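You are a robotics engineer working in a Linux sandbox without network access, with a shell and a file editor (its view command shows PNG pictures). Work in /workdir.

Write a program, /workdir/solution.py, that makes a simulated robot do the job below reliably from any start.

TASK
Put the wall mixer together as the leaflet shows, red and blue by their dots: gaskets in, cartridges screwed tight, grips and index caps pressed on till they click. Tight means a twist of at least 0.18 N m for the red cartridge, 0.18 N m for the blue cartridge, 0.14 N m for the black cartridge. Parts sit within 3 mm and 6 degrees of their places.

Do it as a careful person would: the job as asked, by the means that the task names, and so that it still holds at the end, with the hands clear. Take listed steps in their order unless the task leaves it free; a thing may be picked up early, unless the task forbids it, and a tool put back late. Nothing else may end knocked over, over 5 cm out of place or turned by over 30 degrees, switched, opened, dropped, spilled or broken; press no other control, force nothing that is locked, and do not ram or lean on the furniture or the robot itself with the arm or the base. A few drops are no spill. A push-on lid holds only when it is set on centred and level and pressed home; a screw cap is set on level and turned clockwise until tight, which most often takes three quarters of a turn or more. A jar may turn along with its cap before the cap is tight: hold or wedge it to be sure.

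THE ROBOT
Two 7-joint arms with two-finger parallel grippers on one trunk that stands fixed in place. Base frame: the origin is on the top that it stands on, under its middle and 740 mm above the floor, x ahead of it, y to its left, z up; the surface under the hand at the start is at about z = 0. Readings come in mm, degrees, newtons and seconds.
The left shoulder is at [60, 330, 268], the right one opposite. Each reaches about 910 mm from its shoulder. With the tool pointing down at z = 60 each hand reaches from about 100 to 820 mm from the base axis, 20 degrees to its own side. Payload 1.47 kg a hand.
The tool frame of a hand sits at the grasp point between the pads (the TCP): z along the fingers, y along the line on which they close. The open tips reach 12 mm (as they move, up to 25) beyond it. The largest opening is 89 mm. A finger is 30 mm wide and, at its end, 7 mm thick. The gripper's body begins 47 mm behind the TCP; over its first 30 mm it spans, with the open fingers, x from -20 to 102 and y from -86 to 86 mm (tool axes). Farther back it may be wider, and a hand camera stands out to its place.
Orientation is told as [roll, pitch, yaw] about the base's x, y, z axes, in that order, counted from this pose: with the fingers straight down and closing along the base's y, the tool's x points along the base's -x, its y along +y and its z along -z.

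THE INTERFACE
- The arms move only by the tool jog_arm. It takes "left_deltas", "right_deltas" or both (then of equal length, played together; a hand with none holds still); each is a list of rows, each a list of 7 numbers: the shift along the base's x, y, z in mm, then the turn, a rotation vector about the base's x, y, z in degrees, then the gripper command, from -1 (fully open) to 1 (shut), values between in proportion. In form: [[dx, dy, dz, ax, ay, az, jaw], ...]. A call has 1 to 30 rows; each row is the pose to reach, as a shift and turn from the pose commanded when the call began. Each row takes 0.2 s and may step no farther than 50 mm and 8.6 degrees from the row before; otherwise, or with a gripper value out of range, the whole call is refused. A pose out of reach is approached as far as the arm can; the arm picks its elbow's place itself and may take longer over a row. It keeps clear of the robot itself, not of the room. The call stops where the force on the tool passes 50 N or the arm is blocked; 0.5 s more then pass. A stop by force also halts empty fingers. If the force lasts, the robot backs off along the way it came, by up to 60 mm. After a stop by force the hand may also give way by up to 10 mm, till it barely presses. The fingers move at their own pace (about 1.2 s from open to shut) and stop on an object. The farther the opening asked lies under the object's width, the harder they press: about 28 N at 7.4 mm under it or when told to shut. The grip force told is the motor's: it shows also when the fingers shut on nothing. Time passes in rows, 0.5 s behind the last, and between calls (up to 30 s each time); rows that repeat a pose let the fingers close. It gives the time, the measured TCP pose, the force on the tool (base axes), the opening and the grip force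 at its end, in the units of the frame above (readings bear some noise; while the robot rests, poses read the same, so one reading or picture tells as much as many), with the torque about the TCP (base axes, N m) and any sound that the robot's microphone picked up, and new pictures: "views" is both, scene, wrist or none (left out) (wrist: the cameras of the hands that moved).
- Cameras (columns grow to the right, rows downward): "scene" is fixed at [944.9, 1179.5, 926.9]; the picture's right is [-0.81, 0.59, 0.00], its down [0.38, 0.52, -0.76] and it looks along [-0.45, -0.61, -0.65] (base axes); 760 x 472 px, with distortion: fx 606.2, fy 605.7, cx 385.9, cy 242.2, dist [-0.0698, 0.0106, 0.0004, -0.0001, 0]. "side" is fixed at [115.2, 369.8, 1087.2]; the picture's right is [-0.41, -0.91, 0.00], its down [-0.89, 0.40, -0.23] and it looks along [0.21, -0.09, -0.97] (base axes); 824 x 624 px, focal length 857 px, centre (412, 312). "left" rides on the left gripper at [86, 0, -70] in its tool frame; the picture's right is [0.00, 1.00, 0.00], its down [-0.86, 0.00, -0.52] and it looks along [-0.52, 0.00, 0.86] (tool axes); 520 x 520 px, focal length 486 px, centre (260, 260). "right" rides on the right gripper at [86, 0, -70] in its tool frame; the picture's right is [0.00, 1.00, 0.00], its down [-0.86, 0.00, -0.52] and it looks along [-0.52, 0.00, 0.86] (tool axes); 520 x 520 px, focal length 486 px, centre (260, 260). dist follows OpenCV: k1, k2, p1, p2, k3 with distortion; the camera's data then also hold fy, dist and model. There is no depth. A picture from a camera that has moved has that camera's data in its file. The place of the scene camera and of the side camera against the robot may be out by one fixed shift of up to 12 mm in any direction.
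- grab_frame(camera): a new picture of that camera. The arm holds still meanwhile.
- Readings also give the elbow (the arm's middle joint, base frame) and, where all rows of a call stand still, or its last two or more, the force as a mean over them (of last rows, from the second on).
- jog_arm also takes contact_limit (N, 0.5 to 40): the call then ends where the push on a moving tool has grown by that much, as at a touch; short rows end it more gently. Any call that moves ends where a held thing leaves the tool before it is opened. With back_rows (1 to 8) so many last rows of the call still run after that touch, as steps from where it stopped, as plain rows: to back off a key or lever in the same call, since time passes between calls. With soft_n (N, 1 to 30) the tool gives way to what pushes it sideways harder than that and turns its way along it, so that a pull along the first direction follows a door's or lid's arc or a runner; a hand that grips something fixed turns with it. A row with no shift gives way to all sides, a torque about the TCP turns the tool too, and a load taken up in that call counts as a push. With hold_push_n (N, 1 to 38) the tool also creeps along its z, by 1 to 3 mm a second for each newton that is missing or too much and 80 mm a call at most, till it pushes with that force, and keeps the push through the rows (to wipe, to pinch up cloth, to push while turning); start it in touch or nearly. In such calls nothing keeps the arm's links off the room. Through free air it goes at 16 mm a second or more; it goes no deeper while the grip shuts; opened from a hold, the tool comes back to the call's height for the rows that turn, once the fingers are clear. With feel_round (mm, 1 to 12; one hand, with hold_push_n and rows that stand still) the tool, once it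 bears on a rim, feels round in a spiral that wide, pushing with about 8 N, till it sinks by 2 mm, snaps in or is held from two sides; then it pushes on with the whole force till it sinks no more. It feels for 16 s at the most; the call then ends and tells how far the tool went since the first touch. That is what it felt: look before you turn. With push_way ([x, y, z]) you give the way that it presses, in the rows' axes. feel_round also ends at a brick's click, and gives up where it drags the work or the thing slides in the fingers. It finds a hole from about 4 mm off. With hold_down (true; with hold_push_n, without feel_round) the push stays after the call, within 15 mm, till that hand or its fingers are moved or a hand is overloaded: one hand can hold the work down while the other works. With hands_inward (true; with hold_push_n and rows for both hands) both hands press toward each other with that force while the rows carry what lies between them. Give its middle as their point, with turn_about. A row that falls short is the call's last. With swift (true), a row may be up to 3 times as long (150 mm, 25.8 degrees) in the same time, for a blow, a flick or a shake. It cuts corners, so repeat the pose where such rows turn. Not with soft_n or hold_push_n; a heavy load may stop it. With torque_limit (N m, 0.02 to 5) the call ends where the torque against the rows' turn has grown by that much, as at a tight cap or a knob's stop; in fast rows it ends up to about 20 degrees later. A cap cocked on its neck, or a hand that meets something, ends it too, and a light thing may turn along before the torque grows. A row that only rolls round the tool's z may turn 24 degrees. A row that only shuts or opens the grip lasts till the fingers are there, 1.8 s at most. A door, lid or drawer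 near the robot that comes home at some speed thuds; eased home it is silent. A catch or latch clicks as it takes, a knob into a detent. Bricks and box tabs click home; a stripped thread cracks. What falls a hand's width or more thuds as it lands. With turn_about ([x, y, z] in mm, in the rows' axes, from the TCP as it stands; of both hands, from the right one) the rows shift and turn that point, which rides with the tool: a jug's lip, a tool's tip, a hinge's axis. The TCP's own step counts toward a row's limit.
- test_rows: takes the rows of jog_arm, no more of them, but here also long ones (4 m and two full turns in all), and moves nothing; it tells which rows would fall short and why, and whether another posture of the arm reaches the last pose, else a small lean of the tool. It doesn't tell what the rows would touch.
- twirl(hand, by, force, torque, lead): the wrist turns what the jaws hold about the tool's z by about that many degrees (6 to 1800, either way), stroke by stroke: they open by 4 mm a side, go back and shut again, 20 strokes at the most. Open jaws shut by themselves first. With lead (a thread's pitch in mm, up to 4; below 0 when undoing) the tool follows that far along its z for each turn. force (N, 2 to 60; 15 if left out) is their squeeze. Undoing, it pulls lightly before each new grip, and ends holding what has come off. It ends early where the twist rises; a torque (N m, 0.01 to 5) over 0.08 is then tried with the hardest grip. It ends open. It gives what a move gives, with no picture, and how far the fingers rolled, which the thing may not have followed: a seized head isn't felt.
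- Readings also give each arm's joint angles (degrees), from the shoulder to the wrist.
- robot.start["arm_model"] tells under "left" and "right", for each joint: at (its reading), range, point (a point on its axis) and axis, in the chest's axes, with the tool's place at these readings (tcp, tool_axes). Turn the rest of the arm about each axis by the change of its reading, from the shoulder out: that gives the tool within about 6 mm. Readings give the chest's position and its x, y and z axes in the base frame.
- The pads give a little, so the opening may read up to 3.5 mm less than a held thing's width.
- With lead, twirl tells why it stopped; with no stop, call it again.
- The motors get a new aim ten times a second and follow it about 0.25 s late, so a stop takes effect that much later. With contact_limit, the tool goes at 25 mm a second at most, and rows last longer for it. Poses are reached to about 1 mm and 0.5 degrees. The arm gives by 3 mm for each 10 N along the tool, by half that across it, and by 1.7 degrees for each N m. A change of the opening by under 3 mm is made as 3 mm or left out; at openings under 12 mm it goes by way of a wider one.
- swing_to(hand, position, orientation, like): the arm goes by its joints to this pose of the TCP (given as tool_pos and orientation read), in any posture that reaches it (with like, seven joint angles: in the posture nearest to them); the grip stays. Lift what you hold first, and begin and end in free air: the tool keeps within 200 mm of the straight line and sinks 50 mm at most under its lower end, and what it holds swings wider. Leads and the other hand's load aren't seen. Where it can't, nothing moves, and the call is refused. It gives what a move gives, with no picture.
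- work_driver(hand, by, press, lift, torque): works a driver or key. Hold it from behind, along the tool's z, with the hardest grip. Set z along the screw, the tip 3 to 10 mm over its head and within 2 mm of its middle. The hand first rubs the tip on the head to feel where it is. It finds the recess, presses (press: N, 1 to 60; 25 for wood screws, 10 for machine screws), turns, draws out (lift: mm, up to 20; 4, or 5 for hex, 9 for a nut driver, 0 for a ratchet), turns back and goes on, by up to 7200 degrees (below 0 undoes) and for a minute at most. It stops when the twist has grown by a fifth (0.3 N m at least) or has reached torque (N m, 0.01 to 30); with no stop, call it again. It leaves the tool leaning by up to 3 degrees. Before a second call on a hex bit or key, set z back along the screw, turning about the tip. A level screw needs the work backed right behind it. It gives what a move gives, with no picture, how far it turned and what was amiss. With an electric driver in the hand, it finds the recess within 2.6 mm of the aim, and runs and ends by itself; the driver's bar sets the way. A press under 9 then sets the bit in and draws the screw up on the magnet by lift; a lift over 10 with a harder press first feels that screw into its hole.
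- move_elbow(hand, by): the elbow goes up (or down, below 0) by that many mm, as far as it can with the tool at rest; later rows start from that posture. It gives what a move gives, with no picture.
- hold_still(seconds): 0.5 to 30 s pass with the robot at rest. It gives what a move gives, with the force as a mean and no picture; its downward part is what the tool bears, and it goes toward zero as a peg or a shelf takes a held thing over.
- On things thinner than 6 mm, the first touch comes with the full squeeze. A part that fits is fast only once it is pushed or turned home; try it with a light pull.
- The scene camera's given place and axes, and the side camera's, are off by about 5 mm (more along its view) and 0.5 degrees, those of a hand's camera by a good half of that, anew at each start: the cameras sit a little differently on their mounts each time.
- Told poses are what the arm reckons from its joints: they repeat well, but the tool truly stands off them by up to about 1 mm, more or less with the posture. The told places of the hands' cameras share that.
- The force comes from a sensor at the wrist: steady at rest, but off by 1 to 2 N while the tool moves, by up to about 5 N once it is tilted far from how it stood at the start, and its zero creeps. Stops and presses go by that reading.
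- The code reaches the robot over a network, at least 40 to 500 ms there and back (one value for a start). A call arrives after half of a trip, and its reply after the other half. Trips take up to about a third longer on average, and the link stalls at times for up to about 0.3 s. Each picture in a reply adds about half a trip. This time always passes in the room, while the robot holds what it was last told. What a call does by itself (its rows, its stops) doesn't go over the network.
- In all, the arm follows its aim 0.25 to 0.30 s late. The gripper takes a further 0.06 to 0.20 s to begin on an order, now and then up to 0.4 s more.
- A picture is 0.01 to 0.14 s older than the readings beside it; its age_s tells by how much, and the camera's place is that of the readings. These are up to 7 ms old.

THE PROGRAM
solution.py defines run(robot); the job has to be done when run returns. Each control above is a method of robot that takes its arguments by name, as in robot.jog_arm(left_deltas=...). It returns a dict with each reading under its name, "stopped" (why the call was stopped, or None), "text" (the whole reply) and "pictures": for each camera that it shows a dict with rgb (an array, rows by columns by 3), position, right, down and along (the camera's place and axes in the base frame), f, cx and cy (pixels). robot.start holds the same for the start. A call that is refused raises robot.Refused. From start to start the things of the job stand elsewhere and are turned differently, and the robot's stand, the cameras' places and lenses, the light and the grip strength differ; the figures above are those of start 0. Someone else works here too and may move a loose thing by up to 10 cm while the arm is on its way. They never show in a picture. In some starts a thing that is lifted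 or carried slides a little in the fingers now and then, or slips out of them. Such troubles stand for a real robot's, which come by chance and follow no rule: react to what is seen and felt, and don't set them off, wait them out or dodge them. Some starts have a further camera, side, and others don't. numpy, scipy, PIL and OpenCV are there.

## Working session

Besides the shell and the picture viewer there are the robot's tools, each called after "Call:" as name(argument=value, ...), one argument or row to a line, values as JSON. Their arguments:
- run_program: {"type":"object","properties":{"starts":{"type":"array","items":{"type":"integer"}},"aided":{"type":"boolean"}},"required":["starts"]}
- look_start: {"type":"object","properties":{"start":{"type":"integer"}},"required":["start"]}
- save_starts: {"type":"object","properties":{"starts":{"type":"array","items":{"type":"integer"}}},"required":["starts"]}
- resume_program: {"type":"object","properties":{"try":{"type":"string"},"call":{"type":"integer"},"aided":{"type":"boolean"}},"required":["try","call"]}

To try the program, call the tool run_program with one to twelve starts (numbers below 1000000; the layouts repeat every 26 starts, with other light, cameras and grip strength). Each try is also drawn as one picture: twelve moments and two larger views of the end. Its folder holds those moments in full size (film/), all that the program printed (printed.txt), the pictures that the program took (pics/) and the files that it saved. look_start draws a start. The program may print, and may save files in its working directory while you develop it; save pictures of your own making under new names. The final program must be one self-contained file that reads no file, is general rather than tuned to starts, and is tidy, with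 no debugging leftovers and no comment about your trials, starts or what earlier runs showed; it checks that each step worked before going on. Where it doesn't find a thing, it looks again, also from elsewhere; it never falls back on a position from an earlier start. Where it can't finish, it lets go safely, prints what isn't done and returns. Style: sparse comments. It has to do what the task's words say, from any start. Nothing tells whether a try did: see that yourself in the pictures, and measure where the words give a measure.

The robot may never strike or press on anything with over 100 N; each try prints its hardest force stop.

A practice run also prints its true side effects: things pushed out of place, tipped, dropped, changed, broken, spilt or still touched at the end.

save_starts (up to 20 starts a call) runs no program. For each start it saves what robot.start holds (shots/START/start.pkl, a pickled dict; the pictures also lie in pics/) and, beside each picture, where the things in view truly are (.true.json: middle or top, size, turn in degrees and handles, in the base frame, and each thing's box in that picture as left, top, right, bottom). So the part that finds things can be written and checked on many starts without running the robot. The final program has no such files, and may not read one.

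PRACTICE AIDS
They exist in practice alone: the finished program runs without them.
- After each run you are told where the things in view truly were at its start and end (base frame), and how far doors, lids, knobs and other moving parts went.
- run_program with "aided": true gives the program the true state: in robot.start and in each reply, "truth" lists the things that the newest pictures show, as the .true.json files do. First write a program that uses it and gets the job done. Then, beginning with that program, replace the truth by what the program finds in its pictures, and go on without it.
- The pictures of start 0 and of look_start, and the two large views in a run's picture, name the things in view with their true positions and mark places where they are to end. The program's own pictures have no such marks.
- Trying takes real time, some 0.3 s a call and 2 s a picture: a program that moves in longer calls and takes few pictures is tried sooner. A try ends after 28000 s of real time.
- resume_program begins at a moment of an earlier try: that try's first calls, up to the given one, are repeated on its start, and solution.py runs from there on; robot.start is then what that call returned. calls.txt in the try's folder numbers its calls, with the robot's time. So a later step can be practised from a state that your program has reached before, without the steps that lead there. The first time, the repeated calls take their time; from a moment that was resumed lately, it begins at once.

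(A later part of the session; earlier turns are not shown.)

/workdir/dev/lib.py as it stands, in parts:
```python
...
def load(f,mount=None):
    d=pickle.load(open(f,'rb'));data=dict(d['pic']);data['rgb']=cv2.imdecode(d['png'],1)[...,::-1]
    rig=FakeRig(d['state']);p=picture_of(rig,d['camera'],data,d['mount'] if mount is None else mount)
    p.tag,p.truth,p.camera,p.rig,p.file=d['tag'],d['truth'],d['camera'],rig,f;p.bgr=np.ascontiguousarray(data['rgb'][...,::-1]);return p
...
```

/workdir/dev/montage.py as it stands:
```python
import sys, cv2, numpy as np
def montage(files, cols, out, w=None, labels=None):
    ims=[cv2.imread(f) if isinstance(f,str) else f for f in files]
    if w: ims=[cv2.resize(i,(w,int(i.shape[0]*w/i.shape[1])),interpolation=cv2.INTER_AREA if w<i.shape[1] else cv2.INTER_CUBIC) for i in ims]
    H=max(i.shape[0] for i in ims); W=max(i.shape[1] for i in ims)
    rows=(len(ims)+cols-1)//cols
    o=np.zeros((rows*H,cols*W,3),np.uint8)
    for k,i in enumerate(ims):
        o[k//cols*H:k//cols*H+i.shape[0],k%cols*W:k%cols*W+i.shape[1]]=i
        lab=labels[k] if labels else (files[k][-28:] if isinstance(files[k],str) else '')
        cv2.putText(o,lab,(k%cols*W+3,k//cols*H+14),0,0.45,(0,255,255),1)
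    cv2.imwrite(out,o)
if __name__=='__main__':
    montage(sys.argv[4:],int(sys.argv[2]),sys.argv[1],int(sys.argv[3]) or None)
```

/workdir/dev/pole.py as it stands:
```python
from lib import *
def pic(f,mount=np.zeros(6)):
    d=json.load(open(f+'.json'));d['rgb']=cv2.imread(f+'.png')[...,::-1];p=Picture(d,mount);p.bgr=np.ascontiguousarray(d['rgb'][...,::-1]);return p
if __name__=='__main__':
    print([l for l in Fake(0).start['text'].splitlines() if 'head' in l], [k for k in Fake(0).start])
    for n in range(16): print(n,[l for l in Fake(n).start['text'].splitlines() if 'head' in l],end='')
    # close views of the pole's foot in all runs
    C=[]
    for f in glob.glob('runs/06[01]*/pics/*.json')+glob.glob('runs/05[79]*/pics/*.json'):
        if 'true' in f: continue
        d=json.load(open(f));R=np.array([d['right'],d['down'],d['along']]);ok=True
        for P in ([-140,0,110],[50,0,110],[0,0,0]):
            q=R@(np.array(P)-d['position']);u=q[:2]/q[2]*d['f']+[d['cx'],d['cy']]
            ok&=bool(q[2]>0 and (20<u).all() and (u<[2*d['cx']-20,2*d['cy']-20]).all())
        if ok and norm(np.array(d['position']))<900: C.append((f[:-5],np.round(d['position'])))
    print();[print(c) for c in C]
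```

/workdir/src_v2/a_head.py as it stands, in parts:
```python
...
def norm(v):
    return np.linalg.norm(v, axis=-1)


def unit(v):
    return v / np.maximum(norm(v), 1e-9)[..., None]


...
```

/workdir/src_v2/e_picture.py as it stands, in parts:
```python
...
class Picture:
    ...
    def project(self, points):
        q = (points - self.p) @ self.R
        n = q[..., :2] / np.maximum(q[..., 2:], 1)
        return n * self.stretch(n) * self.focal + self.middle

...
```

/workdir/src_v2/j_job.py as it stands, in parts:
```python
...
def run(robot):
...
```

```bash
cd /workdir && cat > dev/hidden.py <<'E'
"""per run: last close picture of each gasket on its seat, and the last film frames round the mixer"""
from pole import *
ims=[];labs=[]
for a in sys.argv[1:]:
    run,*v=a.split(',');v=np.array(v,float).reshape(2,2)
    fs=sorted(f[:-4] for f in glob.glob(f'runs/{run}/pics/*.png'));J={f:json.load(open(f+'.json')) for f in fs}
    calls=[l.split() for l in open(f'runs/{run}/calls.txt')];first=next(i for i,c in enumerate(calls) if c[-1]=='twirl');n=sum(c[-1]=='grab_frame' for c in calls[:first])
    fs=[f for f in fs if '/000_' not in f][:n]
    for s,name in zip(v,('red','blue')):
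        P=np.r_[s,98];f=[f for f in fs if norm(np.array(J[f]['position'])-P)<260 and unit(P-J[f]['position'])@J[f]['along']>.998][-1]
        p=pic(f);c=np.int32(p.project(P));ims.append(p.bgr[c[1]-130:c[1]+130,c[0]-130:c[0]+130]);labs.append(run[9:]+' '+name)
montage(ims,4,'tmp/m.png',260,labs)
E
./py dev/hidden.py 068_start7803,300,-272,300,-428 068_start7809,300,-272,300,-428 068_start7813,300,-272,300,-428 068_start7825,263,-122,373,-232; ls runs/068_start7803/film runs/068_start7813/film | tr '\n' ' '; python3 dev/montage.py tmp/m2.png 3 520 runs/068_start7803/film/0[789]_*.png runs/068_start7813/film/0[789]_*.png; grep -c twirl runs/068*/calls.txt
```

```text
runs/068_start7803/film: 00_0s.png 01_26s.png 02_75s.png 03_99s.png 04_130s.png 05_165s.png 06_242s.png 07_313s.png 08_529s.png 09_743s.png 10_1025s.png 11_1158s.png  runs/068_start7813/film: 00_0s.png 01_27s.png 02_78s.png 03_103s.png 04_137s.png 05_189s.png 06_237s.png 07_403s.png 08_508s.png 09_752s.png 10_1039s.png 11_1146s.png runs/068_start7801/calls.txt:4
runs/068_start7803/calls.txt:6
runs/068_start7804/calls.txt:5
runs/068_start7806/calls.txt:5
runs/068_start7809/calls.txt:3
runs/068_start7813/calls.txt:4
runs/068_start7819/calls.txt:6
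runs/068_start7825/calls.txt:3
```

View /workdir/tmp/m.png

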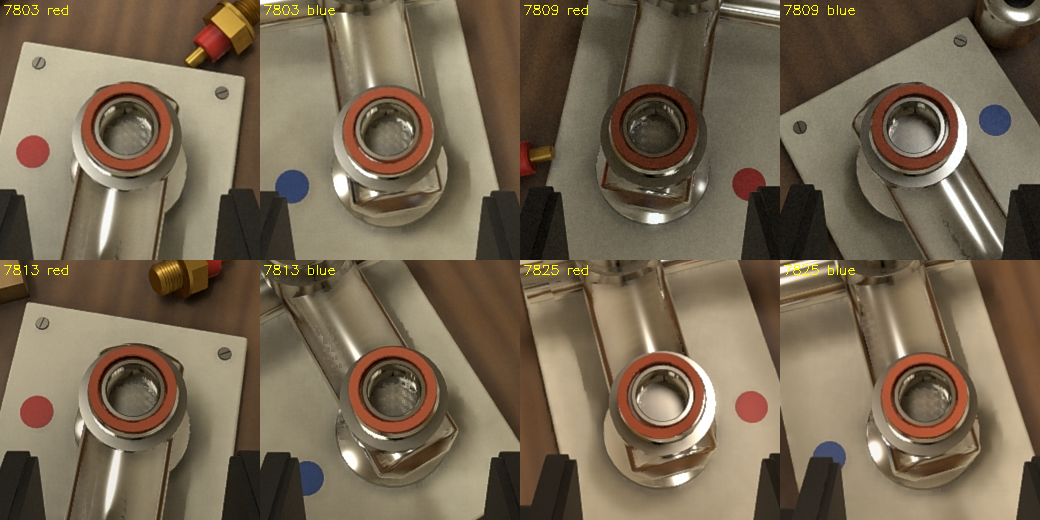

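View /workdir/tmp/m2.png

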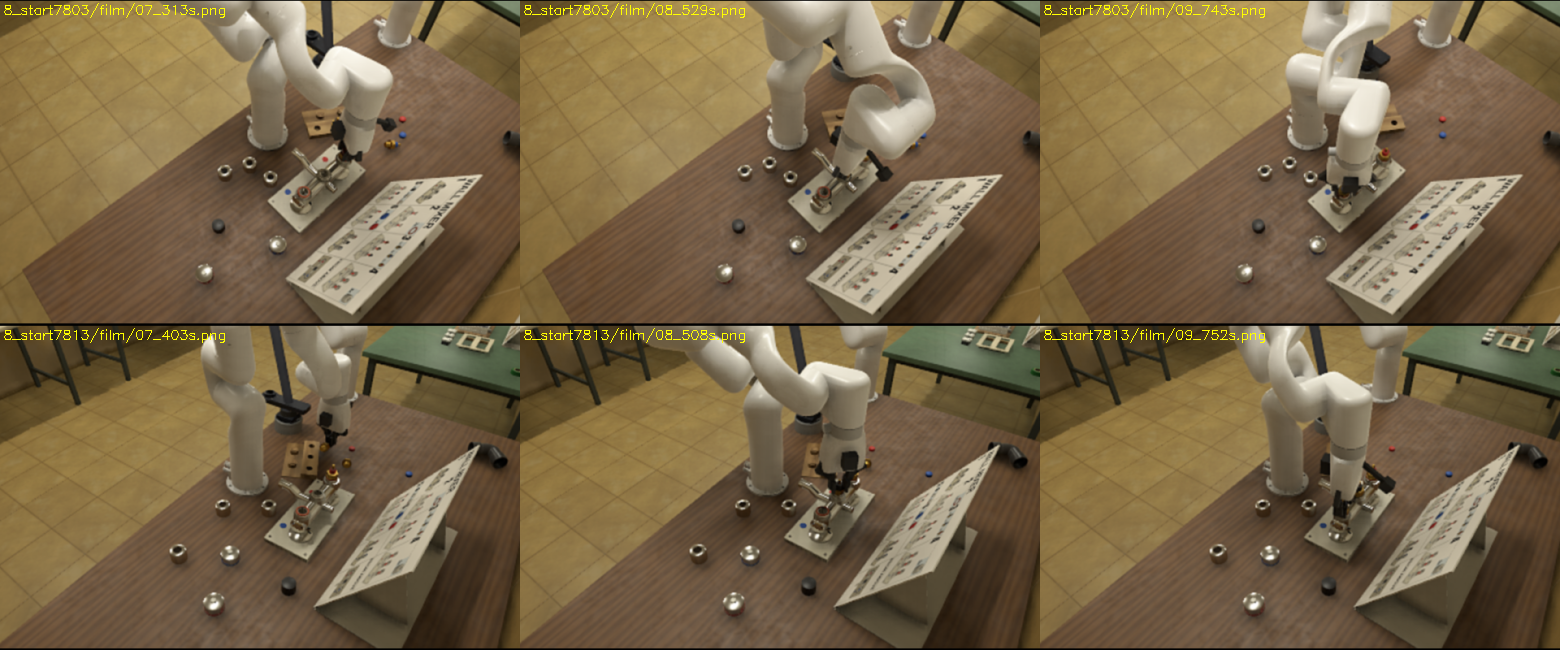

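Call:
run_program(
  starts=[7807,7811,7817,7821],
)

```text
start 7807: the program ran to its end; ended at 1048 s after 403 calls; force stops 0; side effects: none; picture: runs/069_start7807/film.png
truly, at the start (base frame, mm): fibre gasket middle [487.0, 670.0, 20.0], turned -122.0 degrees; chrome sleeve middle [116.0, 476.0, 16.0], turned 130.0 degrees; fibre gasket middle [450.0, 611.0, 20.0], turned -122.0 degrees; chrome sleeve middle [189.0, 200.0, 16.0], turned -80.0 degrees; chrome sleeve middle [325.0, 448.0, 16.0], turned 43.0 degrees; red cartridge middle [484.0, 561.0, 32.0], turned -122.0 degrees; red banded grip middle [156.0, 123.0, 15.0], turned -153.0 degrees; red index cap middle [632.0, 737.0, 5.0], turned 153.0 degrees; blue cartridge middle [635.0, 549.0, 13.0], turned 136.0 degrees; blue banded grip middle [329.0, 155.0, 15.0], turned 11.0 degrees; blue index cap middle [673.0, 624.0, 5.0], turned 150.0 degrees; black cartridge middle [495.0, 433.0, 16.0], turned 8.0 degrees; black diverter grip middle [237.0, 89.0, 14.0], turned 71.0 degrees; cartridge block middle [491.0, 627.0, 11.0], turned -122.0 degrees; wall mixer leaflet middle [621.0, 183.0, 133.0], turned -146.0 degrees
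truly, at the end (base frame, mm): fibre gasket middle [334.0, 263.0, 98.0], turned -122.0 degrees; chrome sleeve middle [389.0, 319.0, 104.0], turned -95.0 degrees; fibre gasket middle [444.0, 373.0, 98.0], turned -150.0 degrees; chrome sleeve middle [335.0, 263.0, 104.0], turned -65.0 degrees; chrome sleeve middle [445.0, 373.0, 104.0], turned 43.0 degrees; red cartridge middle [444.0, 373.0, 112.0], turned -124.0 degrees; red banded grip middle [444.0, 373.0, 142.0], turned -48.0 degrees; red index cap middle [444.0, 373.0, 156.0], turned 123.0 degrees; blue cartridge middle [334.0, 263.0, 112.0], turned -63.0 degrees; blue banded grip middle [334.0, 263.0, 142.0], turned 12.0 degrees; blue index cap middle [334.0, 263.0, 156.0], turned -164.0 degrees; black cartridge middle [389.0, 318.0, 111.0], turned -90.0 degrees; black diverter grip middle [389.0, 318.0, 140.0], turned 116.0 degrees
gasket, red seat: the part slipped out of the fingers; trying again
gasket, red seat: the part slipped out of the fingers; trying again

start 7811: the program ran to its end; ended at 1082 s after 364 calls; force stops 0; side effects: none; picture: runs/069_start7811/film.png
truly, at the start (base frame, mm): fibre gasket middle [504.0, 526.0, 20.0], turned -142.0 degrees; chrome sleeve middle [165.0, 254.0, 16.0], turned -105.0 degrees; fibre gasket middle [449.0, 483.0, 20.0], turned -142.0 degrees; chrome sleeve middle [217.0, 352.0, 16.0], turned -80.0 degrees; chrome sleeve middle [67.0, 159.0, 16.0], turned -81.0 degrees; red cartridge middle [614.0, 354.0, 13.0], turned 152.0 degrees; red banded grip middle [173.0, -14.0, 15.0], turned -108.0 degrees; red index cap middle [672.0, 660.0, 5.0], turned 164.0 degrees; blue cartridge middle [564.0, 613.0, 13.0], turned -148.0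 degrees; blue banded grip middle [251.0, 126.0, 15.0], turned 98.0 degrees; blue index cap middle [661.0, 554.0, 5.0], turned 2.0 degrees; black cartridge middle [510.0, 461.0, 32.0], turned -108.0 degrees; black diverter grip middle [313.0, -86.0, 14.0], turned -91.0 degrees; wall mixer leaflet middle [590.0, 58.0, 133.0], turned -145.0 degrees; cartridge block middle [493.0, 484.0, 11.0], turned -142.0 degrees
truly, at the end (base frame, mm): fibre gasket middle [444.0, 303.0, 98.0], turned -172.0 degrees; chrome sleeve middle [389.0, 248.0, 104.0], turned -120.0 degrees; fibre gasket middle [334.0, 193.0, 98.0], turned 174.0 degrees; chrome sleeve middle [334.0, 192.0, 104.0], turned -110.0 degrees; chrome sleeve middle [444.0, 303.0, 104.0], turned -51.0 degrees; red cartridge middle [444.0, 303.0, 112.0], turned -49.0 degrees; red banded grip middle [444.0, 303.0, 142.0], turned -62.0 degrees; red index cap middle [444.0, 303.0, 156.0], turned 59.0 degrees; blue cartridge middle [334.0, 192.0, 112.0], turned -4.0 degrees; blue banded grip middle [334.0, 192.0, 142.0], turned 99.0 degrees; blue index cap middle [334.0, 192.0, 156.0], turned 16.0 degrees; black cartridge middle [389.0, 247.0, 111.0], turned -167.0 degrees; black diverter grip middle [389.0, 247.0, 140.0], turned -76.0 degrees

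start 7817: the program ran to its end; ended at 1198 s after 466 calls; force stops 0; side effects: none; picture: runs/069_start7817/film.png
truly, at the start (base frame, mm): fibre gasket middle [501.0, 484.0, 20.0], turned -135.0 degrees; chrome sleeve middle [195.0, 336.0, 16.0], turned -98.0 degrees; fibre gasket middle [452.0, 435.0, 20.0], turned -135.0 degrees; chrome sleeve middle [39.0, 197.0, 16.0], turned 74.0 degrees; chrome sleeve middle [272.0, 367.0, 16.0], turned 104.0 degrees; red cartridge middle [419.0, 362.0, 15.0], turned -149.0 degrees; red banded grip middle [127.0, -37.0, 15.0], turned -96.0 degrees; red index cap middle [420.0, 583.0, 5.0], turned -75.0 degrees; blue cartridge middle [672.0, 426.0, 13.0], turned -4.0 degrees; blue banded grip middle [153.0, 150.0, 15.0], turned -88.0 degrees; blue index cap middle [590.0, 525.0, 5.0], turned 111.0 degrees; black cartridge middle [544.0, 295.0, 13.0], turned -86.0 degrees; black diverter grip middle [269.0, 62.0, 14.0], turned -125.0 degrees; wall mixer leaflet middle [606.0, 106.0, 133.0], turned -128.0 degrees; cartridge block middle [495.0, 441.0, 11.0], turned -135.0 degrees
truly, at the end (base frame, mm): fibre gasket middle [409.0, 268.0, 98.0], turned -179.0 degrees; chrome sleeve middle [354.0, 212.0, 104.0], turned -128.0 degrees; fibre gasket middle [298.0, 158.0, 98.0], turned 180.0 degrees; chrome sleeve middle [409.0, 267.0, 104.0], turned -151.0 degrees; chrome sleeve middle [299.0, 157.0, 104.0], turned 104.0 degrees; red cartridge middle [409.0, 267.0, 112.0], turned 31.0 degrees; red banded grip middle [409.0, 267.0, 142.0], turned -67.0 degrees; red index cap middle [409.0, 267.0, 156.0], turned -135.0 degrees; blue cartridge middle [298.0, 157.0, 112.0], turned 87.0 degrees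; blue banded grip middle [298.0, 157.0, 142.0], turned -88.0 degrees; blue index cap middle [298.0, 157.0, 156.0], turned 51.0 degrees; black cartridge middle [354.0, 212.0, 111.0], turned 91.0 degrees; black diverter grip middle [354.0, 212.0, 140.0], turned -79.0 degrees

start 7821: the program ran to its end; ended at 1130 s after 449 calls; force stops 0; side effects: none; picture: runs/069_start7821/film.png
truly, at the start (base frame, mm): fibre gasket middle [709.0, -393.0, 20.0], turned 168.0 degrees; chrome sleeve middle [316.0, -39.0, 16.0], turned 177.0 degrees; fibre gasket middle [640.0, -378.0, 20.0], turned 168.0 degrees; chrome sleeve middle [413.0, 103.0, 16.0], turned 149.0 degrees; chrome sleeve middle [368.0, -106.0, 16.0], turned 115.0 degrees; red cartridge middle [441.0, -468.0, 13.0], turned 3.0 degrees; red banded grip middle [99.0, -47.0, 15.0], turned -115.0 degrees; red index cap middle [803.0, -592.0, 5.0], turned 117.0 degrees; blue cartridge middle [721.0, -452.0, 32.0], turned -175.0 degrees; blue banded grip middle [223.0, -112.0, 15.0], turned -59.0 degrees; blue index cap middle [749.0, -670.0, 5.0], turned 114.0 degrees; black cartridge middle [499.0, -549.0, 13.0], turned -54.0 degrees; black diverter grip middle [117.0, -207.0, 14.0], turned -161.0 degrees; wall mixer leaflet middle [286.0, -565.0, 133.0], turned 140.0 degrees; cartridge block middle [669.0, -411.0, 11.0], turned 168.0 degrees
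truly, at the end (base frame, mm): fibre gasket middle [444.0, -373.0, 98.0], turned 117.0 degrees; chrome sleeve middle [335.0, -263.0, 104.0], turned 162.0 degrees; fibre gasket middle [334.0, -263.0, 98.0], turned 136.0 degrees; chrome sleeve middle [444.0, -373.0, 104.0], turned 134.0 degrees; chrome sleeve middle [389.0, -318.0, 104.0], turned 100.0 degrees; red cartridge middle [444.0, -373.0, 112.0], turned 164.0 degrees; red banded grip middle [444.0, -373.0, 142.0], turned -161.0 degrees; red index cap middle [444.0, -373.0, 156.0], turned 118.0 degrees; blue cartridge middle [334.0, -263.0, 112.0], turned -79.0 degrees; blue banded grip middle [334.0, -263.0, 142.0], turned -135.0 degrees; blue index cap middle [334.0, -263.0, 156.0], turned 118.0 degrees; black cartridge middle [389.0, -318.0, 111.0], turned 121.0 degrees; black diverter grip middle [389.0, -318.0, 140.0], turned -179.0 degrees
cartridge, red seat: the part slipped out of the fingers; trying again
cartridge, black seat: the part slipped out of the fingers; trying again
cap, blue seat: the part slipped out of the fingers; trying again
```

```bash
cd /workdir && ls -l solution.py && wc -l solution.py && python -m py_compile solution.py && echo compiled && grep -nE "truth|pickle|open\(|np\.load|imread|imwrite" solution.py | head -20; grep -nE "^(import|from) " solution.py; grep -n "^def run" solution.py
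```

```text
-rw-r--r-- 1 agent agent 102942 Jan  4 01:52 solution.py
1978 solution.py
compiled
2:import collections
3:import contextlib
4:import copy
5:import functools
6:import heapq
7:import itertools
8:import math
10:import cv2
11:import numpy as np
12:from scipy.ndimage import maximum_filter
13:from scipy.optimize import least_squares
14:from scipy.spatial.transform import Rotation
1967:def run(robot):
```

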